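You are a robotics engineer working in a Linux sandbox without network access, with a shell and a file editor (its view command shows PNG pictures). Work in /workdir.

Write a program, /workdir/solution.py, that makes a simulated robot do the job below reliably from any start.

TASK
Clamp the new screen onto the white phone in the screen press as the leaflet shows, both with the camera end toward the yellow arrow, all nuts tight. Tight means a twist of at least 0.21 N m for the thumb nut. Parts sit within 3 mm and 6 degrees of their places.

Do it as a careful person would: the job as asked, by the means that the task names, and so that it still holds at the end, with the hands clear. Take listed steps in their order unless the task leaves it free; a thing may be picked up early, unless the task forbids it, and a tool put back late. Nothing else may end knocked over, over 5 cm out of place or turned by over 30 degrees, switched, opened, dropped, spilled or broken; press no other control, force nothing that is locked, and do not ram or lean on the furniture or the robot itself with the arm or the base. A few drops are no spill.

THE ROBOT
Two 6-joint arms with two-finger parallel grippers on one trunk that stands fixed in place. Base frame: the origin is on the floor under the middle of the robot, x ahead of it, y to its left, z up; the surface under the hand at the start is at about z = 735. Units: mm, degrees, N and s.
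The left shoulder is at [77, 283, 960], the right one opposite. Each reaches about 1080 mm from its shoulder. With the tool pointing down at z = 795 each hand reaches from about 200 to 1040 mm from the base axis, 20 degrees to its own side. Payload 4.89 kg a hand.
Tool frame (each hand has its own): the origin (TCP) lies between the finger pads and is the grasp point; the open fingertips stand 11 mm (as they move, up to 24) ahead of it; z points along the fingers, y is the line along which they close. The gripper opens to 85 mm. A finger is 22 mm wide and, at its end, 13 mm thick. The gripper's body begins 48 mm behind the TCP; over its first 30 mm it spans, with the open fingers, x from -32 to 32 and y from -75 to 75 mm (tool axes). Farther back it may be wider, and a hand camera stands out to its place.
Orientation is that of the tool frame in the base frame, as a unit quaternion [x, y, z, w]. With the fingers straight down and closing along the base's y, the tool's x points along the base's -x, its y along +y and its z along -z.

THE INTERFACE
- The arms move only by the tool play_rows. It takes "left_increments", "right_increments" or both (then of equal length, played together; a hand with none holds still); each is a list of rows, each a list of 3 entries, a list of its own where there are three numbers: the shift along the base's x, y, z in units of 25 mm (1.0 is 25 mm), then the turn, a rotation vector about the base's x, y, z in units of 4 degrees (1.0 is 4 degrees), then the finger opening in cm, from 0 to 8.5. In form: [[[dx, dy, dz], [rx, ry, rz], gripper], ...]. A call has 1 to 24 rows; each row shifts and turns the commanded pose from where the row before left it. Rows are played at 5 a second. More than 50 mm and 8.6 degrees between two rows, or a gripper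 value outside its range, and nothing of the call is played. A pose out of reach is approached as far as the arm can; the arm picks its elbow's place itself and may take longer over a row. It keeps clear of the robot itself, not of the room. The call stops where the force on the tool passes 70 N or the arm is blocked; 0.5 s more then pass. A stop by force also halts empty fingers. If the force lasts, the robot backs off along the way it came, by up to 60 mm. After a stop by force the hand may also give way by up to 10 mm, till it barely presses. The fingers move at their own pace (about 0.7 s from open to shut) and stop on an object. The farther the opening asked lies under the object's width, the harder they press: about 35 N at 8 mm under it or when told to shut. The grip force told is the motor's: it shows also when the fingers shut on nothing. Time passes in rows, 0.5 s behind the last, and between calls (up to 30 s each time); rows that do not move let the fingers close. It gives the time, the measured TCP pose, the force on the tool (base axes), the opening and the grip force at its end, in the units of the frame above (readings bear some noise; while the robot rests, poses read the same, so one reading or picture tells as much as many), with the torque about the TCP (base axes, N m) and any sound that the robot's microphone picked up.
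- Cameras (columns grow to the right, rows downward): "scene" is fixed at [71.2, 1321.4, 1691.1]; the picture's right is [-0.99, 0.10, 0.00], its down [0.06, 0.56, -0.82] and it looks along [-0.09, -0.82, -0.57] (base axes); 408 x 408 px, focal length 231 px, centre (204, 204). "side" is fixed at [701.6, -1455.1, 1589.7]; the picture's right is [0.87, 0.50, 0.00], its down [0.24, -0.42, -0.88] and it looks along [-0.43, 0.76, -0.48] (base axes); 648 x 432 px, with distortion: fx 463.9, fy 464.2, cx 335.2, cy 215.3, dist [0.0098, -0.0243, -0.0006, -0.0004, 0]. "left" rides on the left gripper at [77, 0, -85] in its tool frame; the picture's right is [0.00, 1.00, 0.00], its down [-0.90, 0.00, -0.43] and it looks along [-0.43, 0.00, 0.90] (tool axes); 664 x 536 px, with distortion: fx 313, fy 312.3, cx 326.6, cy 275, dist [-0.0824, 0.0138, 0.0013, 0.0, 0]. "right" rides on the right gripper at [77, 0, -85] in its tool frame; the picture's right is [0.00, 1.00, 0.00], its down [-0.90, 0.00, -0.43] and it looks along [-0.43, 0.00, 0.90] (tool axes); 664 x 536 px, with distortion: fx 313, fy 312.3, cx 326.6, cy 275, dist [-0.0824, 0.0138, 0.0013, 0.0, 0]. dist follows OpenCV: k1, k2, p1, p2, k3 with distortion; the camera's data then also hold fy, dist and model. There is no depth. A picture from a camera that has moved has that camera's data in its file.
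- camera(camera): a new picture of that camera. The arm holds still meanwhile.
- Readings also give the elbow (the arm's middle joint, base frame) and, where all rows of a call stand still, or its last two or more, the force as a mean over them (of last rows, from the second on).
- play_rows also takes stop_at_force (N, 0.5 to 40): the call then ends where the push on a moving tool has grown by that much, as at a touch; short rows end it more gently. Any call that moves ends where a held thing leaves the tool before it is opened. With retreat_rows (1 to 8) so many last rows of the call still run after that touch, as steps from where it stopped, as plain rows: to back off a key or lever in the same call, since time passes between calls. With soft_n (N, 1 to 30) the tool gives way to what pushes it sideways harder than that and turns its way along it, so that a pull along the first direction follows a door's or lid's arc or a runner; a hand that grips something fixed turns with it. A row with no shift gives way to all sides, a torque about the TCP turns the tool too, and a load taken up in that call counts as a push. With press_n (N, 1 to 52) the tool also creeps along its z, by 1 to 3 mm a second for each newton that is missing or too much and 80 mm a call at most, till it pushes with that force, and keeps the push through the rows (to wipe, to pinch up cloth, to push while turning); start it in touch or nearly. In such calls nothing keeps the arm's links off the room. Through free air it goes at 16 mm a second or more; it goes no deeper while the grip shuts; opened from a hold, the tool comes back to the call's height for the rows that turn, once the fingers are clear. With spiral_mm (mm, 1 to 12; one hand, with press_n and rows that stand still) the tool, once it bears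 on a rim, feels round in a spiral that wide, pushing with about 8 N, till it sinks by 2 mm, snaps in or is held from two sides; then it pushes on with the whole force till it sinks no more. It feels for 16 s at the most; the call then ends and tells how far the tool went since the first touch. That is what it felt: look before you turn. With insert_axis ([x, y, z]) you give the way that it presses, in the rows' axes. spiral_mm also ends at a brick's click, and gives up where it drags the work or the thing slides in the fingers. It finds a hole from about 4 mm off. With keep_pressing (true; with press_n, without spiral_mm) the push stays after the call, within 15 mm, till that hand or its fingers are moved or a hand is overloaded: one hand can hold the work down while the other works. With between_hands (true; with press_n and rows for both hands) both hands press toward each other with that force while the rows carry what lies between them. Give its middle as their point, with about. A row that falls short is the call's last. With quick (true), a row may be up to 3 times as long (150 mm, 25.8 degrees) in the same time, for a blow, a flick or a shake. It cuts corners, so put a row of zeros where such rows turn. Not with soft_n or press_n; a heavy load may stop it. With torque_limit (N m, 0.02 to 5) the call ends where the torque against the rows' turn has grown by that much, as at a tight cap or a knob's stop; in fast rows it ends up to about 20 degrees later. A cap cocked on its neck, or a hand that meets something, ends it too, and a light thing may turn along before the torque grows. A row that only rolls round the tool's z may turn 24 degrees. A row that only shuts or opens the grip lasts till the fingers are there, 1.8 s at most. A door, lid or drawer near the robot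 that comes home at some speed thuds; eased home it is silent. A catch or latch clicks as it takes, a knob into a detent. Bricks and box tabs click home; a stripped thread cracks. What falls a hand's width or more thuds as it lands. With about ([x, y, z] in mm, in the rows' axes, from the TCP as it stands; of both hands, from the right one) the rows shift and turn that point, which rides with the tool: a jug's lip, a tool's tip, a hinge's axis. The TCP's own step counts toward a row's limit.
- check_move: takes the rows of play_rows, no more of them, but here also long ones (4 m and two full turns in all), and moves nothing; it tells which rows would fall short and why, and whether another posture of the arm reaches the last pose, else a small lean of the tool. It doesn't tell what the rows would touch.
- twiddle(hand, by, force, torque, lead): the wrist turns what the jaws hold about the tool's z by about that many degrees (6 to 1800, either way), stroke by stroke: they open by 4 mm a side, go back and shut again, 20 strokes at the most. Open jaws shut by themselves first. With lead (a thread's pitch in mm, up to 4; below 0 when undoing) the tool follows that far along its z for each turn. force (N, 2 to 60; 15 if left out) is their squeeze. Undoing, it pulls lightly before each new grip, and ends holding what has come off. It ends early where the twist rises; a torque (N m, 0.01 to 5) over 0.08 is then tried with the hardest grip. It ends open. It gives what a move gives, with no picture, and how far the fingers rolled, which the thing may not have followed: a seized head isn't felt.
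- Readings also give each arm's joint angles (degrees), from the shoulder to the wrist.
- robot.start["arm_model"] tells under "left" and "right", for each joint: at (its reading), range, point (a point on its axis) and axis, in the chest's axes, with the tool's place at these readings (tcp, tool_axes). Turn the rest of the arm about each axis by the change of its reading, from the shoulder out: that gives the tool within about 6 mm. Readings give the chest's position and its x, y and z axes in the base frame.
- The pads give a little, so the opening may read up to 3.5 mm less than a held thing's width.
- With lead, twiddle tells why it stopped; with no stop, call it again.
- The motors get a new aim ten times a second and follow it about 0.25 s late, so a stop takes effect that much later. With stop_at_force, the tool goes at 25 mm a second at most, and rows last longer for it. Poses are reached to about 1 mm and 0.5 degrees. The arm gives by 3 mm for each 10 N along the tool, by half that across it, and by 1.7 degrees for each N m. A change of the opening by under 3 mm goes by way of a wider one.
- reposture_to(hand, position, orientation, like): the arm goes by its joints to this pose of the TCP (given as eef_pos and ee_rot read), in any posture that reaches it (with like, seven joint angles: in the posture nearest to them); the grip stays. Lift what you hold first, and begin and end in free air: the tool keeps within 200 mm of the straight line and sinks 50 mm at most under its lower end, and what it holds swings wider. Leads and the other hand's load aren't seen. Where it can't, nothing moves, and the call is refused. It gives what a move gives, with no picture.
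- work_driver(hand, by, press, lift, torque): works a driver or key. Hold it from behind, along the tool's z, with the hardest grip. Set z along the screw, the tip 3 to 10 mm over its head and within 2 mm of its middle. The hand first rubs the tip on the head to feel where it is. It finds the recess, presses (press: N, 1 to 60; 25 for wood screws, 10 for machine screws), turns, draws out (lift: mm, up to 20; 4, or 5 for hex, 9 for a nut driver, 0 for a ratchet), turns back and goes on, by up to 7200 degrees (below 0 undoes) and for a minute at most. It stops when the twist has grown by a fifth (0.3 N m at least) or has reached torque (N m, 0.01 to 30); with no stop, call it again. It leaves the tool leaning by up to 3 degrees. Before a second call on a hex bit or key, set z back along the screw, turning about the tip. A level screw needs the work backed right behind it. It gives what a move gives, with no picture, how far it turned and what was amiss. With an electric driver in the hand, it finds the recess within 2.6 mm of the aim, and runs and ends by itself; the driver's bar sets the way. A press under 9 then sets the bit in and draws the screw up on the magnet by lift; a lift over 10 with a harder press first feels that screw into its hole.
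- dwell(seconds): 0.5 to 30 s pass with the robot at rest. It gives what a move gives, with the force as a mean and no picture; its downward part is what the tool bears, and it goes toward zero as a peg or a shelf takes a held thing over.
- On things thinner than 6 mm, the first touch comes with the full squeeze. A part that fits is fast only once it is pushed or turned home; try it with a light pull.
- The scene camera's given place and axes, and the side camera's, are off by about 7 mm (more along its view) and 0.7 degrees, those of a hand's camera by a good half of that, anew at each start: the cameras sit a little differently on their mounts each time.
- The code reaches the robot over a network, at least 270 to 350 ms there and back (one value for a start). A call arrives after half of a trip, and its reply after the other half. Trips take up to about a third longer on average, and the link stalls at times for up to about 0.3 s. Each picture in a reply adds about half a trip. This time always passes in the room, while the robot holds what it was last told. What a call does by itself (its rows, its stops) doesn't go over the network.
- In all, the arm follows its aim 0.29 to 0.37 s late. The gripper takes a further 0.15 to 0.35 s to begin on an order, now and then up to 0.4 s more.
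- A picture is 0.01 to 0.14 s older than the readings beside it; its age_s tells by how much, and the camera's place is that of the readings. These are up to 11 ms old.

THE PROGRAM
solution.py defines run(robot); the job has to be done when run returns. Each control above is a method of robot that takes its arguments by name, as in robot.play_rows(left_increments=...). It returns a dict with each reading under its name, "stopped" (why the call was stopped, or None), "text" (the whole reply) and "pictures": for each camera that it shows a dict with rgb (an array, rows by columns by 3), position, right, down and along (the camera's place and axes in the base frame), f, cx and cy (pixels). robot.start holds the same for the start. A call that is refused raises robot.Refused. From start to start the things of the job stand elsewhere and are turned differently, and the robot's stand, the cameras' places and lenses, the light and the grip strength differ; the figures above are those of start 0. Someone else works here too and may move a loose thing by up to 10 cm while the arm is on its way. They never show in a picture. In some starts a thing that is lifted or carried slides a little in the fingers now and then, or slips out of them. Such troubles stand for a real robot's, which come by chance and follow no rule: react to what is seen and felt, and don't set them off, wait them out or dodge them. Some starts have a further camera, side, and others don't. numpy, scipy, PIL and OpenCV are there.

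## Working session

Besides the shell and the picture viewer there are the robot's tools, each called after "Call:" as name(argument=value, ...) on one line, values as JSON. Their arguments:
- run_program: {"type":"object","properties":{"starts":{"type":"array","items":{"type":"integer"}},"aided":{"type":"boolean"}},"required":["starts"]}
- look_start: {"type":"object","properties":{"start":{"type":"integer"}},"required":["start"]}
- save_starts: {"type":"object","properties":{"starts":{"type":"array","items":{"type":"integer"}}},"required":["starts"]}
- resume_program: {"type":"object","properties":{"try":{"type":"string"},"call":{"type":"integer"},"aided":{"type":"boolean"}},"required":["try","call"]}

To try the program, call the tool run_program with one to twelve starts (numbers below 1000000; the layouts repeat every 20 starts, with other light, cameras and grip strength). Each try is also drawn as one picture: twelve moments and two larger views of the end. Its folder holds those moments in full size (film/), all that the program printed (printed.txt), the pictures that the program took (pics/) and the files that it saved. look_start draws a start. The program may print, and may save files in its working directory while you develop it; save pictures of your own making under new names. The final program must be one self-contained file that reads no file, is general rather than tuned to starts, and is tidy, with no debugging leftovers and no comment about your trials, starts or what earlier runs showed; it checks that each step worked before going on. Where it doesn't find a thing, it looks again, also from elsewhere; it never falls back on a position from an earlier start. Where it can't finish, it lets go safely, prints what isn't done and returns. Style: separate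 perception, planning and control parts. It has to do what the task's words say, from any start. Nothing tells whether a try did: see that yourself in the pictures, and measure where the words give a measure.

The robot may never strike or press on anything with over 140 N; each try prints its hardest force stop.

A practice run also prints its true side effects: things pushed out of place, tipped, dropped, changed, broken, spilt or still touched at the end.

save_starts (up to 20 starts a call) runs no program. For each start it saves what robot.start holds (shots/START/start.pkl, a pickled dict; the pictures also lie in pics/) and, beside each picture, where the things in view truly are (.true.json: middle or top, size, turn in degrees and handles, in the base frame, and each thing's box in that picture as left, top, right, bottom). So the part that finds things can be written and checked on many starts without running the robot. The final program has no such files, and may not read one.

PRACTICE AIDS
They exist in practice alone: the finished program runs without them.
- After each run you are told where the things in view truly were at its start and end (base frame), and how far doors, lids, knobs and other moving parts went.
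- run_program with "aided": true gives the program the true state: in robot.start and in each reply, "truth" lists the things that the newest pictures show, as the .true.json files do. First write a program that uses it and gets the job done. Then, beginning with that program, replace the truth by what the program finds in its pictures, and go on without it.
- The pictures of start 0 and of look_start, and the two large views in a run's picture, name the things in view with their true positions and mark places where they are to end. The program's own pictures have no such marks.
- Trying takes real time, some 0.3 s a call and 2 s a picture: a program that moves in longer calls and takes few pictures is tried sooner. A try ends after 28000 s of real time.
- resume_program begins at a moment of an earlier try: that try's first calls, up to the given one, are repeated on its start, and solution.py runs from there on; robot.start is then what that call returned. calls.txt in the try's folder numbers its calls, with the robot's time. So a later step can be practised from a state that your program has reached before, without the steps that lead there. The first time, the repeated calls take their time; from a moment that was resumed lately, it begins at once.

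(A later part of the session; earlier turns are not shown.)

```bash
cd /workdir/dev; cat src/40_find.py
```

```text
# =============================================================================
# Perception: finding the mat and the things on it
# =============================================================================

class Grid:
    """A level grid of points, to lay pictures out as seen from above."""

    def __init__(self, frame, size, step):
        self.frame, self.step = frame, step
        self.half = np.ceil(np.array(size) / 2 / step).astype(int)
        xs, ys = np.meshgrid(*[np.arange(-n, n + 1) * step for n in self.half])
        self.points = frame.apply(np.stack([xs, ys, np.zeros_like(xs)], -1))
        self.shape = xs.shape

    def cells(self, points):
        """Column and row of base-frame points."""
        return (points[..., :2] - self.frame.p[:2]) @ self.frame.R[:2, :2] / self.step + self.half

    def cover(self, outline):
        mask = np.zeros(self.shape, np.uint8)
        cv2.fillConvexPoly(mask, cv2.convexHull((self.cells(outline) * 16).round().astype(np.int32)), 1, shift=4)
        return mask > 0

    def disc(self, radius):
        return cv2.getStructuringElement(cv2.MORPH_ELLIPSE, (2 * int(round(radius / self.step)) + 1,) * 2)

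    def without_specks(self, mask, radius):
        return cv2.morphologyEx(mask.astype(np.uint8), cv2.MORPH_OPEN, self.disc(radius)) > 0


MIN_QUALITY = 0.6       # under this, a sighting is not believed
MAT_COLOUR = np.array([84.0, 140.0, 194.0])
ANY_HUE = (-60, 300)
COLOURS = {  # ranges of hue, saturation and value, once the light is evened out on the mat
    "blue": [(195, 232, 0.3, 1, 0.12, 9)],
    "wood": [(12, 45, 0.25, 0.8, 0.25, 9)],
    "red": [(-14, 12, 0.35, 1, 0.45, 9)],
    "orange": [(10, 34, 0.4, 1, 0.6, 9)],
    "yellow": [(37, 85, 0.2, 1, 0.5, 9)],
    "green": [(90, 170, 0.15, 1, 0.3, 9)],
    "brass": [(35, 100, 0.2, 1, 0.55, 9), (*ANY_HUE, 0, 0.25, 0.72, 9)],
    "pale": [(*ANY_HUE, 0, 0.27, 0.6, 9)],
    "grey": [(*ANY_HUE, 0, 0.3, 0.2, 0.62)],
    "rubber": [(*ANY_HUE, 0, 0.35, 0.2, 0.45)],
    "glass": [(*ANY_HUE, 0, 0.4, 0, 0.8)]}


def hue_saturation_value(image):
    smooth = cv2.GaussianBlur(image.astype(np.float32), (0, 0), 0.6)
    hue, saturation, value = cv2.split(cv2.cvtColor(smooth / 255, cv2.COLOR_RGB2HSV))
    return np.dstack([(hue + 60) % 360 - 60, saturation, value])


def in_range(channels, limits):
    return cv2.inRange(channels, limits[::2], limits[1::2]) > 0


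def mat_pixels(view):
    return in_range(hue_saturation_value(view.image), (198, 228, 0.47, 1, 0.15, 9)) & (view.free > 0)


def colour_mask(view, colour):
    """The pixels of a view that have the named colour."""
    if not view.colours:
        mat = mat_pixels(view)
        gain = MAT_COLOUR / np.median(view.image[mat], axis=0) if mat.sum() > 2000 else 1.0
        channels = hue_saturation_value(view.image * gain)
        for name, ranges in COLOURS.items():
            view.colours[name] = np.any([in_range(channels, limits) for limits in ranges], axis=0)
    return view.colours[colour]


def find_mat(views, level):
    """The rough pose of the blue mat, or None."""
    grid = Grid(Pose(p=(600, 0, level)), (1200, 2000), 4.0)
    blue = np.any([lookup(view.project(grid.points), mat_pixels(view)) for view in views], axis=0)
    blue = cv2.morphologyEx(grid.without_specks(blue, 4).astype(np.uint8), cv2.MORPH_CLOSE, grid.disc(30))
    _, labels, stats, _ = cv2.connectedComponentsWithStats(blue)
    areas = stats[1:, cv2.CC_STAT_AREA] * grid.step ** 2
    if not len(areas) or areas.max() < 150 ** 2:
        return None
    centre, size, yaw = cv2.minAreaRect(grid.points[labels == areas.argmax() + 1][:, :2].astype(np.float32))
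    return Pose.level(*centre, level, wrap(yaw + 90 * (size[0] > size[1]), 180))


def fit_mat(guess, views, hidden_by):
    """The mat's exact pose, turned so that the model's ribs lie on the real ones."""
    fits = [fit_pose(MAT, pose, views, LEVEL, (5, 4) + NARROW, hidden_by)
            for pose in (guess, guess.nudged(HALF_TURN))]
    return max(fits, key=lambda fit: fit.quality).pose


class TopView:
    """What several views show on one level plane, as the share of each colour in each cell."""

    def __init__(self, views, frame, size):
        self.views, self.grid, self.maps = views, Grid(frame, size, 2.0), {}
        self.pixels = [view.project(self.grid.points) for view in views]
        self.weights = []
        for view, pixels in zip(views, self.pixels):
            ray = view.camera().p - self.grid.points
            steep = ray[..., 2] / np.linalg.norm(ray, axis=-1)
            self.weights.append(view.shows(pixels) * steep ** 6)
        self.total = np.sum(self.weights, axis=0)

    def share(self, colour):
        if colour not in self.maps:
            votes = sum(weight * lookup(pixels, colour_mask(view, colour))
                        for view, pixels, weight in zip(self.views, self.pixels, self.weights))
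            share = np.where(self.total > 0, votes / (self.total + 1e-9), 0.3).astype(np.float32)
            self.maps[colour] = cv2.GaussianBlur(share, (0, 0), 0.7)
        return self.maps[colour]

    def proposals(self, kind):
        """Poses at which the colours look like this kind of thing, best first."""
        grid, stride, border = self.grid, 1 if kind.width < 40 else 2, int(kind.length / 2)
        painted = np.max([self.share(colour) for _, colour, weight in kind.patches if weight > 0], axis=0)
        reach = max(1, int(kind.width / grid.step / 1.5)) | 1
        seeds = np.argwhere(cv2.blur(painted, (reach, reach))[::stride, ::stride] > 0.45)[:, ::-1] * stride
        strides = np.array([1, grid.shape[1] + 2 * border])
        places = (seeds + border) @ strides
        yaws = [0] if kind.is_round else np.arange(0, kind.symmetry, 5)
        scores = np.ones((len(yaws), len(seeds)), np.float32)
        for points, colour, weight in kind.patches[::-1]:
            layer = np.pad(self.share(colour), border, constant_values=0.3).ravel()
            for row, yaw in zip(scores, yaws):
                alive = row > 0.45
                offsets = np.rint(points[:32] @ turn([0, 0, yaw])[:2, :2].T / grid.step).astype(int) @ strides
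                share = layer[offsets[:, None] + places[alive]].mean(0).clip(0, 1)
                row[alive] *= (share if weight > 0 else 1 + weight * share) ** (1.5 / len(kind.patches))
        off_mat = -within(MAT.outline, (seeds - grid.half) * grid.step)
        scores = (scores > 0.45) * (scores + 0.1 * (off_mat < 25))
        while scores.any():
            best, seed = np.unravel_index(scores.argmax(), scores.shape)
            place = grid.points[seeds[seed, 1], seeds[seed, 0]]
            yield Pose.level(*place, grid.frame.yaw + yaws[best])
            apart = (seeds - seeds[seed]) * grid.step @ turn([0, 0, yaws[best]])[:2, :2]
            scores[:, (abs(apart) < (0.7 * kind.length, 0.7 * kind.width)).all(1)] = 0


def colour_score(kind, pose, views, hidden_by=()):
    """The share of sample points with the right colour, in the patch where it is lowest."""
    masks, shares = [view.without(hidden_by) for view in views], []
    for points, colour, weight in kind.patches:
        hits = []
        for view, mask in zip(views, masks):
            pixels = view.project(pose.apply(lifted(points, 0)))
            hits.extend(lookup(pixels[view.shows(pixels, mask)], colour_mask(view, colour)))
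        if len(hits) > 0.2 * len(points):
            shares.append(np.mean(hits) if weight > 0 else 1 + 0.7 * weight * np.mean(hits))
    return min(shares, default=0.0)


def share_in_sight(thing, view, mask=None):
    return view.shows(view.project(thing.pose.apply(thing.kind.edges[:, :3])), mask).mean()


def screen_faces_forward(pose, views):
    """Whether the screen's lens and slot are at the pose's +x end rather than at the other."""
    def darkness(end):
        contrast = []
        for view in views:
            marks, frame = (view.project(end.apply(lifted(SCREEN_MARKS + (dx, 0), 0))) for dx in (0, 5.5))
            if view.shows(marks).all() and view.shows(frame).all():
                dark, light = (view.sample(pixels[None])[0].mean() for pixels in (marks, frame))
                contrast.append(1 - dark / max(light, 1))
        return np.mean(contrast) if contrast else 0.15

    return darkness(pose) >= darkness(pose.nudged(HALF_TURN))


def confirm(kind, guess, views, spread, reaches=WIDE, hidden_by=()):
    """The thing fitted from a guess, with a quality from its edges and its colours."""
    views = [view for view in views if share_in_sight(Thing(kind, guess), view) > 0.25]
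    if not views:
        return Thing(kind, guess, 0.0)
    fit = fit_pose(kind, guess, views, spread, reaches, hidden_by)
    pose = fit.pose
    if kind is SCREEN and not screen_faces_forward(pose, views):
        pose = pose.nudged(HALF_TURN)
    return Thing(kind, pose, fit.quality * min(1.0, colour_score(kind, pose, views, hidden_by) / 0.7))


def confirm_loose(kind, guess, views, hidden_by):
    """As `confirm`, for a part that may lie aslant on something."""
    stereo = sum(share_in_sight(Thing(kind, guess), view) > 0.5 for view in views) > 1
    spread = LOOSE if stereo or kind in LAYERS else NEARLY_LEVEL
    best = confirm(kind, guess, views, spread, WIDE, hidden_by)
    if kind in LAYERS and 0.15 < best.quality < 0.88:
        level = best.pose.levelled()
        for roll, pitch in (12, 0), (-12, 0), (0, 9), (0, -9):
            other = confirm(kind, level.nudged([0, 0, 2, roll, pitch, 0]), views, spread, WIDE, hidden_by)
            if other.quality > best.quality + 0.03:
                best = other
    return best


def follow(thing, views, hidden_by):
    """A known thing as new views show it; it keeps its height and slant unless it has moved."""
    steady = confirm(thing.kind, thing.pose, views, STEADY, NARROW, hidden_by)
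    if steady.quality > 0.85:
        return steady
    moved = confirm_loose(thing.kind, thing.pose, views, hidden_by)
    if moved.quality > max(steady.quality + 0.05, MIN_QUALITY):
        return moved
    if steady.quality < MIN_QUALITY and colour_score(thing.kind, thing.pose, views, hidden_by) > 0.45:
        return Thing(thing.kind, thing.pose, MIN_QUALITY)
    return steady


def fit_silhouette(kind, place, views, hidden_by):
    """A round part that lies on its side near a place on the mat, in the pose that best covers
    all that is not blue there. Its quality is how little of the mat shows inside its outline."""
    grid, evidence, fits = Grid(Pose(p=place + 10 * UP), (70, 70), 1.0), [], []
    for view in views:
        pixels = view.project(grid.points)
        shown, blueness = view.shows(pixels, view.without(hidden_by, 1)), view.sample(pixels) @ [-1, 0, 1]
        ray = view.camera().p - place
        votes = np.sign(0.45 * np.percentile(blueness[shown], 70) - blueness) if shown.any() else 0
        evidence.append(votes * shown * (ray[2] / np.linalg.norm(ray)) ** 3)
    for tilt, yaw in itertools.product((90, 50), range(0, 360, 10)):
        pose = Pose(turn([0, 0, yaw]) @ turn([0, tilt, 0]))
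        corners = pose.apply(np.vstack(SOLIDS[kind]))
        pose = pose.shifted(place - np.r_[corners.mean(0)[:2], corners[:, 2].min()])
        scores, most = np.zeros(grid.shape), 1.0
        for view, votes in zip(views, evidence):
            eye = view.camera().p
            rays = [pose.apply(solid) - eye for solid in SOLIDS[kind]]
            outline = np.any([grid.cover(eye + ray * (grid.frame.p[2] - eye[2]) / ray[:, 2:]) for ray in rays], axis=0)
            scores += cv2.filter2D(votes, -1, outline.astype(float), borderType=cv2.BORDER_CONSTANT)
            most += np.abs(votes[outline]).sum()
        scores[np.linalg.norm(grid.points - grid.frame.p, axis=-1) > 9] = 0
        best = np.unravel_index(scores.argmax(), grid.shape)
        fits.append((scores[best], Thing(kind, pose.shifted(grid.points[best] - grid.frame.p), scores[best] / most)))
    return max(fits, key=lambda pair: pair[0])[1]


def share_shown_over(thing, other, views):
    """How much of a thing's outline shows where it crosses another thing; None if out of sight."""
    crossing = within(other.footprint(), thing.pose.apply(thing.kind.edges[:, :3])) > 1.5
    matches = [Match(thing.kind, thing.pose, view, view.free, 1.5) for view in views]
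    expected = sum(match.expected[crossing].sum() for match in matches)
    return sum(match.agreeing(thing.pose)[crossing].sum() for match in matches) / expected if expected > 3 else None


def coincide(one, other):
    """Whether two sightings can only be one and the same thing."""
    if one.kind is not other.kind and not (one.kind in LAYERS and other.kind in LAYERS):
        return False
    shared = one.overlap(other)[0] / (one.kind.length * one.kind.width)
    return shared > (0.4 if one.kind is other.kind else 0.8)
```

```bash
cd /workdir/dev; cat src/45_bench.py
```

```text
class Bench:
    """What is known of the mat, the press, the parts in the press and the loose parts."""

    SEARCH_MARGIN = 80.0

    def __init__(self, mat):
        self.lay_mat(mat)
        self.press = None
        self.loose = []
        self.fallen = []        # round parts that lie on their side
        self.mounted = []       # posed in the press's frame
        self.views = []         # those of the last update
        self.failures = []      # pairs of a thing and the tool pose at which handling it went wrong

    def lay_mat(self, mat):
        self.mat, self.level = mat, mat.p[2]
        self.grid = Grid(mat.raised(5), (MAT.length + 300, MAT.width + 300), 1.5)
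        self.unexplained = np.zeros(self.grid.shape, bool)          # on the mat
        self.clutter = ~self.grid.cover(MAT.body(mat, 15))          # around it, where no bare table was seen

    def ribs(self):
        return [Thing(RIB, self.mat.nudged([x, y, RIB.height, 0, 0, 0])) for x, y in RIBS]

    def on_press(self, shape, places):
        return [Thing(shape, self.press.nudged([x, y, shape.height, 0, 0, 0])) for x, y in places]

    def press_parts(self):
        return [Thing(PRESS, self.press)] + self.on_press(STUD, STUDS) + self.on_press(GUIDE, GUIDES)

    def stud_bodies(self):
        return [stud.body() for stud in self.on_press(STUD, STUDS)]

    def placed(self, seat):
        """A thing given in the press's frame, in the base frame."""
        return Thing(seat.kind, self.press @ seat.pose)

    def stack(self):
        return [self.placed(seat) for seat in self.mounted]

    def stack_bodies(self):
        return [thing.body(0.5) for thing in self.stack()]

    def of_kind(self, kind):
        return [thing for thing in self.loose if thing.kind is kind]

    def failures_at(self, thing):
        return [tool for missed, tool in self.failures
                if missed.kind is thing.kind and np.linalg.norm(missed.pose.p - thing.pose.p) < thing.kind.width / 2]

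    def top_view(self, views, height):
        size = np.array([MAT.length, MAT.width]) + 2 * self.SEARCH_MARGIN
        return TopView(views, self.mat.raised(height), size)

    def measure_press(self, views, hidden_by=()):
        """Follow the press in new views; tells whether it stands where it was."""
        hidden_by = list(hidden_by) + self.stack_bodies()
        seen = confirm(PRESS, self.press, views, LEVEL, NARROW, hidden_by)
        if seen.quality < 0.7:
            seen = confirm(PRESS, self.press, views, LEVEL, (10,) + WIDE, hidden_by)
        if seen.quality > 0.5:
            self.press = seen.pose
        return seen.quality > 0.5

    def find_press(self, views):
        """Search the views for the press; tells whether it is there."""
        if self.press and self.measure_press(views):
            return True
        found = [confirm(PRESS, guess, views, LEVEL if self.mounted else UPRIGHT, (12, 9) + WIDE)
                 for guess in itertools.islice(self.top_view(views, PRESS.height).proposals(PRESS), 4)]
        best = max(found, key=lambda thing: thing.quality, default=None)
        if best is None or best.quality < 0.3:
            return False
        self.press = best.pose
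        return True

    def calibrate(self, mount, views):
        """Fit a hand camera's mount and the press to each other; tells whether they agree."""
        tries, hidden_by = [], self.stack_bodies()
        for depth in 0, 7, -7, 14, -14:
            mount.values = mount.nominal + [0, 0, depth, 0, 0, 0]
            guess = fit_pose(PRESS, self.press, views, UPRIGHT, (12, 9) + WIDE, hidden_by).pose
            tries.append((fit_pose(PRESS, guess, views, UPRIGHT, (14, 10) + WIDE, hidden_by, mount), mount.values))
            if tries[-1][0].quality > 0.92:
                break
        seen, mount.values = max(tries, key=lambda pair: pair[0].quality)
        self.press, mount.calibrated = seen.pose.levelled(), seen.quality > 0.8
        return mount.calibrated

    def measure_mat(self, views):
        """Place the mat exactly, level with the foot of the press."""
        guess = find_mat(views, self.press.p[2] - PRESS.height) or self.mat
        self.lay_mat(fit_mat(guess, views, [thing.body(1) for thing in self.press_parts() + self.loose]))

    def update(self, views, heights=()):
        """Find the loose parts in the views; those out of sight stay as they are known.
        `heights` above the mat are searched as well, for a part that fell on the press."""
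        in_sight = [thing for thing in self.loose if any(self.in_sight(thing, view) for view in views)]
        unseen = [thing for thing in self.loose if thing not in in_sight]
        found = [follow(thing, views, self.stud_bodies()) for thing in in_sight]
        for height in (None, *heights):
            top_view = self.top_view(views, height or 10.0)
            for kind in PARTS:
                found += self.search(kind, top_view, self.distinct(found, unseen) + self.stack(), not height)
        self.loose = [self.grounded(thing) for thing in self.distinct(found, unseen)]
        self.views = views
        self.mark_unexplained(views)

    def in_sight(self, thing, view):
        beside_press = thing.overlap(Thing(PRESS, self.press))[0] == 0
        blockers = [part.body() for part in self.press_parts() + self.stack()] if beside_press else []
        return share_in_sight(thing, view, view.without(blockers, 0)) > 0.7

    def search(self, kind, top_view, known, on_mat):
        """Sightings of a kind, beyond those that are clearly known, until there are enough."""
        def is_new(guess):
            on_press = within(Thing(PRESS, self.press).footprint(), guess.p) > 0
            return not (on_mat and on_press) and not any(coincide(Thing(kind, guess), thing) for thing in clear)

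        clear, found = [thing for thing in known if thing.quality > 0.8], []
        guesses = filter(is_new, top_view.proposals(kind))
        while sum(thing.kind is kind for thing in clear) < kind.count and len(found) < 3 * kind.count + 1:
            guess = next(guesses, None)
            if guess is None:
                break
            if on_mat and kind not in LAYERS:
                guess = guess.at_height(self.level + kind.height)
            seen = confirm_loose(kind, guess, top_view.views, self.stud_bodies())
            seen.quality *= any(share_in_sight(seen, view) > 0.6 for view in top_view.views)
            found.append(seen)
            if seen.quality > 0.8 and not any(coincide(seen, thing) for thing in clear):
                clear.append(seen)
        return found

    def find_fallen(self, kind):
        """Search the unexplained spots of the last views for a round part on its side."""
        hidden_by = [thing.body(1) for thing in self.loose + self.stack() + self.press_parts()]
        count, labels = cv2.connectedComponents(self.unexplained.astype(np.uint8))
        self.fallen = []
        for spot in (self.grid.points[labels == label] for label in range(1, count)):
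            if 60 < len(spot) * self.grid.step ** 2 < 800:
                thing = fit_silhouette(kind, np.r_[spot.mean(0)[:2], self.level], self.views, hidden_by)
                top_view = TopView(self.views, Pose(p=thing.body().mean(0)), (10, 10))
                if thing.quality > 0.55 and (top_view.share("glass").mean() > 0.5) == (kind is BUFFER):
                    self.fallen.append(thing)

    def distinct(self, found, unseen):
        """The best sightings, with no thing twice and no more of a kind than there are."""
        kept, stack = [], self.stack()
        found = sorted((thing for thing in found if thing.quality >= MIN_QUALITY), key=lambda t: -t.quality)
        for thing in sorted(found + unseen, key=lambda t: t.quality < 0.75):
            rivals = kept + [part for part in stack if part.kind is thing.kind or thing.quality < 0.75]
            if sum(other.kind is thing.kind for other in rivals) < thing.kind.count and thing.pose.tilt < 50:
                if not any(coincide(thing, other) for other in rivals):
                    kept.append(thing)
        return kept

    def grounded(self, thing):
        """The thing, raised if it was measured as sunk into the mat or the table."""
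        floor = self.level - MAT.height * (within(MAT.body(self.mat)[:4, :2], thing.pose.p) < 0)
        return Thing(thing.kind, thing.pose.at_height(max(thing.pose.p[2], floor + thing.kind.height)), thing.quality)

    def mark_unexplained(self, views):
        """Note where the mat and the table are covered by something that is none of the known things."""
        grid, known = self.grid, [thing.body(1.5) for thing in self.loose + self.stack() + self.press_parts()]
        seen, blue, wood = np.zeros((3, *grid.shape), bool)
        for view in views:
            pixels = view.project(grid.points)
            shown = view.shows(pixels, view.without(known))
            seen |= shown
            blue |= shown & lookup(pixels, colour_mask(view, "blue"))
            wood |= shown & lookup(pixels, colour_mask(view, "wood"))
        vacant = ~np.any([grid.cover(body) for body in known], axis=0)
        strange = np.where(seen, ~blue, self.unexplained) & grid.cover(MAT.body(self.mat, -6))
        self.unexplained = grid.without_specks(strange & vacant, 1.5)
        self.clutter = grid.without_specks(self.clutter & ~wood & vacant, 8)

    def lies_on(self, upper, lower):
        """Whether one thing rests on another: by whose outline shows there, else by their heights."""
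        area, middle = lower.overlap(upper)
        if upper is lower or area < 2:
            return False
        shown = share_shown_over(upper, lower, self.views), share_shown_over(lower, upper, self.views)
        if None not in shown and abs(shown[0] - shown[1]) > 0.3:
            return shown[0] > shown[1]
        return upper.top_at(middle) > lower.top_at(middle)

    def covers(self, thing):
        return [other for other in self.loose if self.lies_on(other, thing)]

    def seen_in(self, seat, views):
        """The part that the views show in a seat, or None; a nut may stand anywhere on its stud."""
        kind, place = seat.kind, self.placed(seat).pose
        hidden_by = self.stud_bodies() + [guide.body() for guide in self.on_press(GUIDE, GUIDES) if kind in LAYERS]
        if kind is NUT:
            guesses = [place.nudged([0, 0, z, 0, 0, yaw]) for z in (0, 6, 12) for yaw in (0, 18)]
            spread, highest = ON_THREAD, 16.0
        else:
            guesses, spread, highest = [place], SEATED, 3.0
        seen = max((confirm(kind, guess, views, spread, WIDE[1:], hidden_by) for guess in guesses),
                   key=lambda thing: thing.quality)
        offset = place.inverse() @ seen.pose
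        in_line = kind.is_round or (abs(wrap(offset.yaw, kind.symmetry)) < 4 and offset.tilt < 4)
        in_place = np.linalg.norm(offset.p[:2]) < 2.5 and -4 < offset.p[2] < highest
        return seen if seen.quality > 0.5 and in_line and in_place else None

    def mount(self, seat):
        if seat not in self.mounted:
            self.mounted.append(seat)
        self.loose = [thing for thing in self.loose if not coincide(thing, self.placed(seat))]
```

```bash
cd /workdir/dev; cat src/50_plan.py
```

```text
# =============================================================================
# Planning: seats, viewpoints, grasps, pushes, free spots and paths
# =============================================================================

HOVER_HEIGHT = 122.0        # of the TCP over the mat; the empty hand clears the press there
CLUTTER_HEIGHT = 85.0       # allowed for whatever stands around the mat
PITCHES = (-15, 15, 30)     # a leaning tool reaches nearer to the trunk than an upright one


def seats():
    """The places of all parts in the press's frame, in the leaflet's order."""
    places = {BAR: [(36, 0, 90), (-36, 0, 90)], BUFFER: [(*stud, 0) for stud in STUDS]}
    places[NUT] = places[BUFFER]
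    heights = np.cumsum([kind.height for kind in PARTS])
    return [Thing(kind, Pose.level(x, y, height, yaw))
            for kind, height in zip(PARTS, heights) for x, y, yaw in places.get(kind, [(0, 0, 0)])]


def alike_poses(thing):
    """All poses in which the thing would look and fit the same."""
    return [thing.pose.nudged([0, 0, 0, 0, 0, angle]) for angle in range(0, 360, thing.kind.symmetry)]


def viewpoint(target, heading, pitch, distance):
    """The tool pose at which the clear part of the hand camera's picture is centred on a target."""
    axes = downward(heading, pitch)
    return Pose(axes, target - axes @ (distance * CLEAR_SIGHT + CAMERA_PLACE))


def survey_viewpoints(mat, round_number):
    """For each quarter of the mat a list of tool poses, the best first; later rounds look from elsewhere."""
    frame = Pose.level(*mat.p, wrap(mat.yaw, 180))
    shift = 25 * ((round_number + 1) % 3 - 1)
    return [[viewpoint(frame.apply([x + shift, y, 0]), heading + shift, pitch, 310)
             for pitch in (10, 0, -12, -24, 22) for heading in (0, 40, -40)]
            for x, y in [(-75, -125), (-75, 125), (110, 125), (110, -125)]]


def press_viewpoints(press):
    """Three lists of tool poses that look at the press from different sides."""
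    return [[viewpoint(press.p + 10 * UP, heading + swing, pitch + lean, distance)
             for lean in (0, -12, 12) for swing in (0, 30, -30)]
            for heading, pitch, distance in [(-80, -20, 240), (0, 12, 220), (80, -20, 240)]]


class Terrain:
    """How high everything on the bench stands, less the thing that is to be moved."""

    def __init__(self, bench, without=None):
        self.bench, self.grid = bench, bench.grid
        self.on_mat = self.grid.cover(MAT.body(bench.mat))
        self.heights = bench.level - MAT.height * ~self.on_mat
        for thing in bench.ribs() + bench.press_parts() + bench.stack() + bench.loose:
            if not (without and thing.kind is without.kind and coincide(thing, without)):
                cells = self.grid.cover(thing.body(0.8))
                tops = np.minimum(thing.top_at(self.grid.points[cells]), thing.body()[:, 2].max())
                if without and thing in bench.loose and bench.lies_on(without, thing):
                    tops = np.clip(without.top_at(self.grid.points[cells]) - without.kind.height, tops - 2, tops)
                self.heights[cells] = np.maximum(self.heights[cells], tops)
        clutter = cv2.dilate(bench.clutter.astype(np.uint8), self.grid.disc(6))
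        self.depth_in_clutter = self.grid.step * cv2.distanceTransform(clutter, cv2.DIST_L2, 3)

    def room_under(self, points):
        return (points[:, 2] - lookup(self.grid.cells(points), self.heights)).min()

    def intrusion(self, points):
        """How far points reach in among the things around the mat, whose heights are not known."""
        low = points[points[:, 2] < self.bench.level + CLUTTER_HEIGHT]
        return min(lookup(self.grid.cells(low), self.depth_in_clutter).max(initial=0), 25.0)

    def share_on_unexplained(self, points):
        strange = lookup(self.grid.cells(points[points[:, 2] < self.bench.level + 15]), self.bench.unexplained)
        return strange.sum() / max(len(strange), 1)

    def highest_near(self, point, radius):
        near = np.linalg.norm(self.grid.points[..., :2] - point[:2], axis=-1) < radius
        return self.heights[near].max(initial=self.bench.level + CLUTTER_HEIGHT * self.bench.clutter[near].any())

    def resting_pose(self, thing):
        """The thing's pose without the slight slant, or the slight gap under it, that measuring leaves."""
        pose = thing.pose if thing.pose.tilt > 2.5 else thing.pose.levelled()
        cells = self.grid.cover(thing.body())
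        underside = Thing(thing.kind, pose).top_at(self.grid.points[cells]) - thing.kind.height
        gap = (underside - self.heights[cells]).min(initial=np.inf)
        return pose.raised(-gap) if 0 < gap < 3 else pose

    def clears_hand(self, pose, kind):
        """Whether the hand behind the fingertips, holding a part and then letting go, touches nothing."""
        hand = swept_by_hand(kind.width, kind.width + 9)
        return self.room_under(pose.advanced(tip_reach(kind.width)).apply(hand[hand[:, 2] < -12])) > 0

    def crowding(self):
        """From 0 to 1, how unfit each cell is for a thing to lie on: taken, or too near the trunk."""
        bench, (x, y, _) = self.bench, np.moveaxis(self.grid.points, -1, 0)
        taken = 1.0 * ((self.heights > bench.level + 1) | bench.unexplained | ~self.on_mat)
        for rib in bench.ribs():
            taken[self.grid.cover(rib.body(1))] *= 0.5
        return np.maximum(taken, np.clip((np.maximum(280, 180 + 0.6 * np.abs(y)) - x) / 100, 0, 1))


class Approach:
    """One way to put the fingertips down beside a thing. `top` is an upright tool frame where they pass the
    height of its top face; the tool leans by `pitch` about their lower corner. They go down at `opening`
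    and then close to `width`; depths are those of the closed fingertips."""

    def __init__(self, thing, top, pitch, width, opening):
        self.thing, self.top, self.width, self.opening = thing, top, width, opening
        self.lean = Pose(turn([0, pitch, 0])) @ Pose(p=(8 * np.sign(pitch), 0, -tip_reach(width)))
        self.swing = (tip_reach(width) - tip_reach(opening)) * np.cos(np.radians(pitch))
        self.cost = 0.1 * abs(pitch)
        self.way = np.zeros(3)      # of the fingers once they are down

    def at_depth(self, depth):
        return self.top.advanced(depth) @ self.lean

    def depth_at(self, tool):
        return (self.top.inverse() @ tool @ self.lean.inverse()).p[2]

    def hand_at(self, depth):
        return self.at_depth(depth).advanced(tip_reach(self.width)).apply(swept_by_hand(self.width, self.opening))

    def sink(self, wanted, terrain):
        """Settle on the depth, as near to the wanted one as there is room for, and count the risks."""
        shares = np.linspace(0, 1, int(np.linalg.norm(self.way) / 10) + 1)
        hand = np.vstack([self.hand_at(wanted) + share * self.way for share in shares])
        self.depth = wanted + min(0.0, terrain.room_under(hand) - 0.3)
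        self.holds = self.depth > min(0.5 * self.thing.kind.height, 4.5)
        self.pose, self.standoff = self.at_depth(self.depth), self.at_depth(-6)
        rise = max(terrain.bench.level + HOVER_HEIGHT, self.thing.pose.p[2] + 60) - self.pose.p[2]
        self.hover = self.pose.advanced(rise / self.pose.R[2, 2])
        self.failures = terrain.bench.failures_at(self.thing)
        repeats = sum(np.linalg.norm(self.pose.p - tried.p) < 7 and abs(wrap(self.pose.yaw - tried.yaw, 180)) < 20
                      for tried in self.failures)
        self.cost += (15 * max(0.0, 0.85 - self.thing.quality) + 4 * repeats + 12 * terrain.share_on_unexplained(hand)
                      + (0.25 + 0.75 * len(self.failures)) * terrain.intrusion(hand))

    def course(self):
        """The poses that follow the hover, and one a little beyond them toward the trunk, as a margin."""
        return (self.standoff.at_height(self.hover.p[2]), self.pose.shifted((-8, 0, -8)), self.pose.shifted(self.way))


class Grasp(Approach):
    """Taking a thing from above, with the tool turned by `angle`, shifted along the thing by `offset`,
    rolled against it by `roll`, and with the open fingers `gap` away from its sides."""

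    GAP_COSTS = {6.0: 0.0, 4.0: 1.5, 2.5: 4.0, 1.5: 10.0}

    def __init__(self, thing, face, terrain, angle, offset, roll, pitch, gap):
        kind, self.face = thing.kind, face
        middle = face.nudged([offset, 0, -kind.height / 2, roll, 0, 0])
        lower_edge = kind.height / 2 - kind.width / 2 * np.sin(np.radians(abs(roll)))
        top = middle.nudged([0, 0, lower_edge, 0, 0, angle]) @ Pose(POINTING_DOWN)
        super().__init__(thing, top, pitch, kind.width, kind.width + 2 * gap)
        self.sink(max(kind.height - 0.5, 3.5), terrain)
        self.suits_press = not pitch and abs(offset) <= (12 if kind in LAYERS else 36)     # clear of the studs
        self.cost += (10 * (1 - min(self.depth, kind.height) / kind.height) + self.GAP_COSTS[gap]
                      + 0.1 * abs(offset) + 0.3 * abs(roll) + 3 * len(self.failures))

    def held(self):
        """The thing as it will sit in the tool's frame."""
        return Thing(self.thing.kind, self.pose.inverse() @ self.face)


class Push(Approach):
    """Shoving a thing along `way` with the shut fingers, which reach `depth` below `height` behind it."""

    def __init__(self, thing, terrain, way, height, depth, heading, pitch):
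        body, ahead = thing.body(), way / np.linalg.norm(way)
        super().__init__(thing, Pose(downward(heading), (*body.mean(0)[:2], height)), pitch, 0.0, 0.0)
        hand = self.hand_at(depth)
        overlap = (hand[hand[:, 2] < body[:, 2].max() + 2] @ ahead).max() - (body @ ahead).min()
        self.top, self.way = self.top.shifted(-(overlap + 4) * ahead), way + 4 * ahead
        self.sink(depth, terrain)


def grasps_of(thing, bench, awkward=False):
    """The grasps of a thing that leave its neighbours alone; if asked for, also leaning and far-out ones."""
    terrain, kind = Terrain(bench, thing), thing.kind
    face, slant = terrain.resting_pose(thing), np.degrees(np.arcsin(thing.pose.R[2, 1]))
    rolls = [0.0] + (np.clip([-slant / 2, -slant], -15, 15).tolist() if kind in LAYERS and abs(slant) > 2.5 else [])
    near, far = ([0], [0]) if kind.is_round else (range(-36, 37, 4), range(-48, 49, 8))
    stances = set(itertools.product(near, rolls, [0]))
    if awkward:
        stances.update(itertools.product(far, [0], PITCHES))
        stances.update(itertools.product(far, rolls + [-12, -6, 6, 12] * (not kind.is_round), [0]))
    grasps = []
    for angle, stance in itertools.product(range(0, 360, min(kind.symmetry, 180)), sorted(stances)):
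        options = [Grasp(thing, face, terrain, angle, *stance, gap) for gap in Grasp.GAP_COSTS]
        grasps += sorted((grasp for grasp in options if grasp.holds), key=lambda grasp: grasp.cost)[:1]
    return grasps


def pushes_along(way, thing, terrain, height, depth):
    bearing = np.degrees(np.arctan2(way[1], way[0]))
    pushes = [Push(thing, terrain, way, height, depth, bearing + angle, pitch)
              for angle in (0, 90, 180, 270) for pitch in (0, *PITCHES)]
    return [push for push in pushes if push.holds]


def pushes_of(thing, bench):
    """The shoves that slide a clearly seen thing over the mat, the cheaper the more room it has afterward."""
    kind, terrain, pushes = thing.kind, Terrain(bench, thing), []
    face = Thing(kind, terrain.resting_pose(thing))
    for angle, distance in itertools.product(range(0, 360, 45 if kind.is_round else 90), (35, 60)):
        ahead = turn([0, 0, thing.pose.yaw + angle])[:, 0]
        way, corners = distance * ahead, thing.body()
        if thing.quality > 0.8 and within(MAT.body(bench.mat)[:4, :2], thing.pose.p + way) > 30:
            passed = terrain.crowding[bench.grid.cover(np.vstack([corners, corners + way]))].mean()
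            around = terrain.crowding[bench.grid.cover(thing.body(15) + way)].mean()
            rear = thing.pose.p + ahead * ((corners - thing.pose.p) @ ahead).min()
            for push in pushes_along(way, thing, terrain, face.top_at(rear), max(kind.height - 1, 3.5)):
                push.cost += 6 + 15 * (passed + around)
                pushes.append(push)
    return pushes


def topplings_of(thing, bench):
    """The shoves at its highest part that tip a fallen thing upright: a nut onto its collar."""
    axis = thing.pose.R[:, 2] * [1, 1, 0]
    top, terrain = thing.body()[:, 2].max(), Terrain(bench)
    return [push for side in ((-1,) if thing.kind is NUT else (-1, 1))
            for push in pushes_along(24 * side * axis / np.linalg.norm(axis), thing, terrain, top, 7.0)]


def laid_flat(held):
    """A held thing's pose in the tool frame once it is let go and its sideways slant has fallen flat."""
    normal = held.pose.R[:, 2]
    roll = np.arctan2(normal[1], -normal[2])
    middle = held.pose.advanced(-held.kind.height / 2).p + held.kind.width / 2 * abs(np.sin(roll)) * UP
    return Pose(turn([-np.degrees(roll), 0, 0]) @ held.pose.R, middle).advanced(held.kind.height / 2)


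def tool_poses_for(held, place):
    """The tool poses that put a held thing in a place."""
    return [pose @ laid_flat(held).inverse() for pose in alike_poses(place)]


def cheapest(options, arm):
    """Of options (added cost, approach, seat or None) the best approach that the arm can make, with its seat."""
    def is_refused(pose):
        return any(np.linalg.norm(pose.p - other.p) < 12 and abs(wrap(pose.yaw - other.yaw)) < 20
                   and np.linalg.norm(pose.R[:, 2] - other.R[:, 2]) < 0.07 for other in refused)

    def gets_to(seat, grasp):
        return any(arm.reaches(goal) and arm.reaches(goal.raised(70)) for goal in tool_poses_for(grasp.held(), seat))

    refused = []
    for _, plan, seat in sorted(options, key=lambda option: option[0] + option[1].cost + arm.effort(option[1].hover)):
        if not is_refused(plan.pose) and arm.reaches(plan.pose) and (seat is None or gets_to(seat, plan)):
            if arm.can_follow(*arm.way_to(plan.hover), *plan.course()):
                return plan, seat
            refused.append(plan.pose)
    return None, None


def uppermost(thing, bench):
    """The thing itself, or what lies on top of it."""
    things = [thing]
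    for _ in range(3):
        things = [upper for lower in things for upper in bench.covers(lower) or [lower]]
    return things


def obstacles_to(kind, bench):
    """What might be moved so that a part of the kind can be taken, each with the cost of that detour."""
    def strange_area_around(thing):
        return bench.unexplained[bench.grid.cover(thing.body(20))].sum()

    def crowds(other):
        return max(part.overlap(other, 25)[0] for part in parts)

    parts = bench.of_kind(kind)
    if parts:
        neighbours = sorted(filter(crowds, bench.loose), key=crowds, reverse=True)
        ranked = [(8, part) for part in parts] + list(zip(itertools.count(14), neighbours))
    else:
        layers = sorted((thing for thing in bench.loose if thing.kind in LAYERS), key=strange_area_around, reverse=True)
        ranked = list(zip(itertools.count(8, 8), layers))
    return {upper: detour for detour, thing in ranked[::-1] for upper in uppermost(thing, bench)}


def next_move(seat, arm, bench, moved):
    """The best grasp of a part for the seat, and that seat; else a way to shift the part or something in
    its way, and None. `moved` lists the kinds that were shifted for this seat already."""
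    parts = bench.of_kind(seat.kind)
    options = [(0, grasp, seat) for part in parts if not bench.covers(part)
               for grasp in grasps_of(part, bench) if grasp.suits_press]
    easy = cheapest([option for option in options if option[1].cost < 9], arm)
    if easy[0]:
        return easy
    options = [option for option in options if option[1].cost >= 9]
    for thing, detour in obstacles_to(seat.kind, bench).items():
        repeats = moved.count(thing.kind)
        if repeats < thing.kind.count + 2 * bool(parts):
            plans = grasps_of(thing, bench, awkward=True) + pushes_of(thing, bench)
            options += [(detour + 3 * repeats, plan, None) for plan in plans]
    options += [(0, push, None) for thing in bench.fallen for push in topplings_of(thing, bench)]
    return cheapest(options, arm)


def free_spots(kind, origin, terrain):
    """Places on the mat with room for a thing and the fingers, away from where it lay; best first."""
    bench, grid = terrain.bench, terrain.grid
    crowding = np.maximum(terrain.crowding, grid.cover(kind.body(origin, 5)))
    way = np.linalg.norm(grid.points[..., :2] - (origin.p[:2] + bench.mat.p[:2]) / 2, axis=-1)
    window, spots = Grid(grid.frame, (180, 180), grid.step), []
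    for yaw in range(0, 180, 45 if kind.is_round else 15):
        frame = grid.frame.nudged([0, 0, 0, 0, 0, yaw])
        fingers = frame.apply(lifted(rounded_box(40, kind.width + 50, 0), 0))
        cost = cv2.filter2D(crowding, -1, window.cover(kind.body(frame, 6)) + 0.3 * window.cover(fingers)) + 0.1 * way
        best = np.unravel_index(cost.argmin(), cost.shape)
        spots.append((cost[best], Pose(frame.R, (*grid.points[best][:2], bench.level + kind.height))))
    return [pose for _, pose in sorted(spots, key=lambda pair: pair[0])]


def carrying_path(straight, hang, terrain):
    """A straight path raised in one arch over all that stands near it; `hang` is the load's reach below the TCP."""
    heights = np.array([terrain.highest_near(pose.p, 95) + hang + 10 for pose in straight])
    heights[[0, -1]] = np.maximum(heights[[0, -1]], [straight[0].p[2], straight[-1].p[2]])
    heights = np.minimum(np.maximum.accumulate(heights), np.maximum.accumulate(heights[::-1])[::-1])
    for k in range(len(heights) - 2, 0, -1):
        heights[k] = max(heights[k], heights[k + 1] - 15)
    return [pose.at_height(height) for pose, height in zip(straight, heights)]
```

```bash
cd /workdir/dev; cat src/60_control.py
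```

```text
# =============================================================================
# Control: one arm
# =============================================================================

class Setback(Exception):
    """A step did not work as planned."""


class Chain:
    """Kinematics of one arm, to judge reach and to unwind the wrist the right way round."""

    def __init__(self, model, chest):
        self.rest = np.array(model["at"], float)
        self.limits = np.array(model["range"], float)
        self.axes = np.array(model["axis"], float) @ chest.R.T
        self.points = chest.apply(model["point"])
        self.tool = chest @ Pose(np.array(model["tool_axes"]).T, model["tcp"])
        self.moving = self.limits[:, 1] > self.limits[:, 0]

    def forward(self, joints):
        """The tool's pose and its Jacobian (mm and degrees for each degree)."""
        link, axes, points = Pose(), [], []
        for axis, point, angle in zip(self.axes, self.points, joints - self.rest):
            axes.append(link.R @ axis)
            points.append(link.apply(point))
            rotation = turn(axis * angle)
            link = link @ Pose(rotation, point - rotation @ point)
        tool = link @ self.tool
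        return tool, np.c_[np.radians(np.cross(axes, tool.p - np.array(points))), axes].T

    def solve(self, goal, margin=4.0):
        """Joint angles for the goal in the starting posture, or None if it is out of reach."""
        joints = self.rest.copy()
        joints[-1] += self.axes[-1, 2] * wrap(goal.yaw - self.tool.yaw)
        for _ in range(40):
            tool, jacobian = self.forward(joints)
            miss = np.r_[goal.p - tool.p, turn_vector(goal.R @ tool.R.T)]
            if np.abs(miss).max() < 0.5:
                joints[-1] = wrap(joints[-1])
                room = np.minimum(joints - self.limits[:, 0], self.limits[:, 1] - joints)
                return joints if room[self.moving].min() > margin else None
            step = np.linalg.solve(jacobian.T @ jacobian + 0.01 * np.eye(len(joints)), jacobian.T @ miss)
            joints = joints + step / max(1.0, np.abs(step).max() / 15)
        return None

    def spin(self, joints_from, joints_to):
        """The turn about the vertical that the first and the last joint make together."""
        change = joints_to - joints_from
        return change[0] * self.axes[0, 2] + change[-1] * self.axes[-1, 2]


class Arm:
    """Moves one hand and keeps track of its commanded pose and of what it holds."""

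    ROWS_PER_CALL = 24

    def __init__(self, robot, side):
        self.robot, self.side = robot, side
        start = robot.start
        self.read(start)
        self.aim = self.pose
        self.asked_opening = min(self.opening, FULL_OPENING)
        self.held = None        # posed in the tool frame
        chest = Pose(np.array(start["chest axes"]).T, start["chest position"])
        self.chain = Chain(start["arm_model"][side], chest)
        self.mount = Mount(start["pictures"][side], self.pose)

    def read(self, reply):
        side = self.side
        self.reply = reply
        self.pose = Pose(Rotation.from_quat(reply[side + "_ee_rot"]).as_matrix(), reply[side + "_eef_pos"])
        self.force = np.array(reply[side + "_contact_force"], float)
        self.opening = float(reply[side + "_grip_width"])
        self.squeeze = float(reply[side + "_gripper_force"])
        self.joints = np.array(reply[side + "_joint angles"], float)

    def view_of(self, picture):
        return View(picture, self.pose, self.opening, self.mount)

    def look(self):
        reply = self.robot.camera(camera=self.side)
        return self.view_of(reply["pictures"][self.side])

    def load(self):
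        """The held thing in the base frame."""
        return Thing(self.held.kind, self.pose @ self.held.pose)

    def grips(self, kind):
        return self.opening > self.asked_opening + 3 and -4 < self.opening - kind.width < 3

    def reaches(self, pose):
        return self.chain.solve(pose) is not None

    def is_near(self, pose):
        return np.linalg.norm((pose.p - self.aim.p)[:2]) < 25 and abs(wrap(pose.yaw - self.aim.yaw)) < 25

    def effort(self, pose):
        """A cost for a pose that is far away or winds the wrist up."""
        outward = pose.p - self.chain.points[0]
        wrist = wrap(pose.heading - np.degrees(np.arctan2(outward[1], outward[0])))
        return (wrist / 120) ** 2 + np.linalg.norm(pose.p - self.aim.p) / 500 - 1.5 * self.is_near(pose)

    def waypoints(self, goals, step=40.0, angle=8.0):
        """Poses along straight lines through the goals, with the wrist turning the way it can."""
        poses, joints = [self.aim], self.joints
        for goal in goals:
            start = poses[-1]
            spin = wrap(goal.yaw - start.yaw)
            solved = self.chain.solve(goal, margin=-10)
            if solved is not None:
                spin += 360 * round((self.chain.spin(joints, solved) - spin) / 360)
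                joints = solved
            lean = turn_vector(turn(-spin * UP) @ goal.R @ start.R.T)
            count = np.ceil(max(np.linalg.norm(goal.p - start.p) / step, (abs(spin) + np.linalg.norm(lean)) / angle, 1))
            poses += [Pose(turn(share * spin * UP) @ turn(share * lean) @ start.R, start.p + share * (goal.p - start.p))
                      for share in np.arange(1, count + 1) / count]
        return poses

    def rows(self, poses):
        return [[((b.p - a.p) / 25).tolist(), (turn_vector(b.R @ a.R.T) / 4).tolist(), self.asked_opening / 10]
                for a, b in zip(poses, poses[1:])]

    def can_follow(self, *goals):
        """Whether the robot itself finds the way through the goals in reach and clear of its body."""
        rows = self.rows(self.waypoints(goals, 150, 45))[:self.ROWS_PER_CALL]
        return not any("fall short" in key for key in self.robot.check_move(**{self.side + "_increments": rows}))

    def play(self, poses, **options):
        """Pass through the poses, one a row; tells whether all rows ran."""
        rows = self.rows(poses)
        for first in range(0, len(rows), self.ROWS_PER_CALL):
            chunk = {self.side + "_increments": rows[first:first + self.ROWS_PER_CALL]}
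            self.read(self.robot.play_rows(**chunk, **options))
            self.aim = self.pose if self.reply["stopped"] else poses[-1]
            if self.held and not self.grips(self.held.kind):
                kind, self.held, self.aim = self.held.kind, None, self.pose
                raise Setback(f"the {kind.name} slipped out of the fingers")
            if self.reply["stopped"]:
                return False
        return True

    def move(self, *goals, step=40.0):
        """Go through the goals in free air, `step` mm a row."""
        poses = self.waypoints(goals, step)
        for _ in range(3):
            if not self.play(poses + poses[-1:]):
                raise Setback(f"the {self.side} arm was stopped: {self.reply['stopped']}")
            distance, angle = self.aim.gap_to(self.pose)
            if distance < 10 and angle < 4:
                return self.trim()
            poses = [self.aim] * 3
        self.aim = self.pose
        raise Setback(f"the {self.side} arm fell short of its goal")

    def trim(self):
        """Take half of the motors' standing error into the aim, so that the next move makes it good."""
        if np.linalg.norm(self.force) < 2.5:
            half_turn = turn(turn_vector(self.aim.R.T @ self.pose.R) / 2)
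            self.aim = Pose(self.aim.R @ half_turn, (self.aim.p + self.pose.p) / 2)

    def way_to(self, goal):
        """The corners of a way that keeps to the higher of its two ends."""
        height = max(self.aim.p[2], goal.p[2])
        return self.aim.at_height(height), goal.at_height(height), goal

    def settle(self, goal, tolerance=0.45):
        """Come to rest at the goal as exactly as the motors allow; the height may be off twice as far."""
        for _ in range(6):
            if np.linalg.norm((self.pose.p - goal.p) * [1, 1, 0.5]) < tolerance and goal.gap_to(self.pose)[1] < 0.8:
                return
            self.move(goal, step=10)
        if goal.gap_to(self.pose)[0] > 3.5:
            raise Setback(f"the {self.side} arm does not come to its goal")

    def feel(self, goal, force, step=2.0):
        """Go slowly toward the goal until something is touched; tells whether it was."""
        touched = not self.play(self.waypoints([goal], step), stop_at_force=force)
        self.trim()
        return touched

    def feel_for_hole(self):
        self.play([self.aim] * 5, press_n=10, spiral_mm=3)
        self.aim = self.pose

    def grip(self, opening):
        self.asked_opening = opening
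        self.play([self.aim] * 4)

    def twiddle(self, angle, torque):
        """Turn a nut down its thread; gives how far the fingers rolled and the twist at which they stopped, or 0."""
        reply = self.robot.twiddle(hand=self.side, by=angle, lead=THREAD_PITCH, torque=torque)
        self.read(reply)
        self.aim, self.held = self.pose, None
        self.asked_opening = min(self.opening, FULL_OPENING)
        rolled, reason = abs(float(reply["fingers rolled"])), reply["stopped"] or ""
        slipped_at = re.search(r"at about ([\d.]+) N m", reason)
        if slipped_at:
            return rolled, float(slipped_at[1])
        if "twist" in reason:
            return rolled, torque
        if reason or rolled < 1:
            raise Setback(f"the thumb nut could not be turned: {reason}")
        return rolled, 0.0
```

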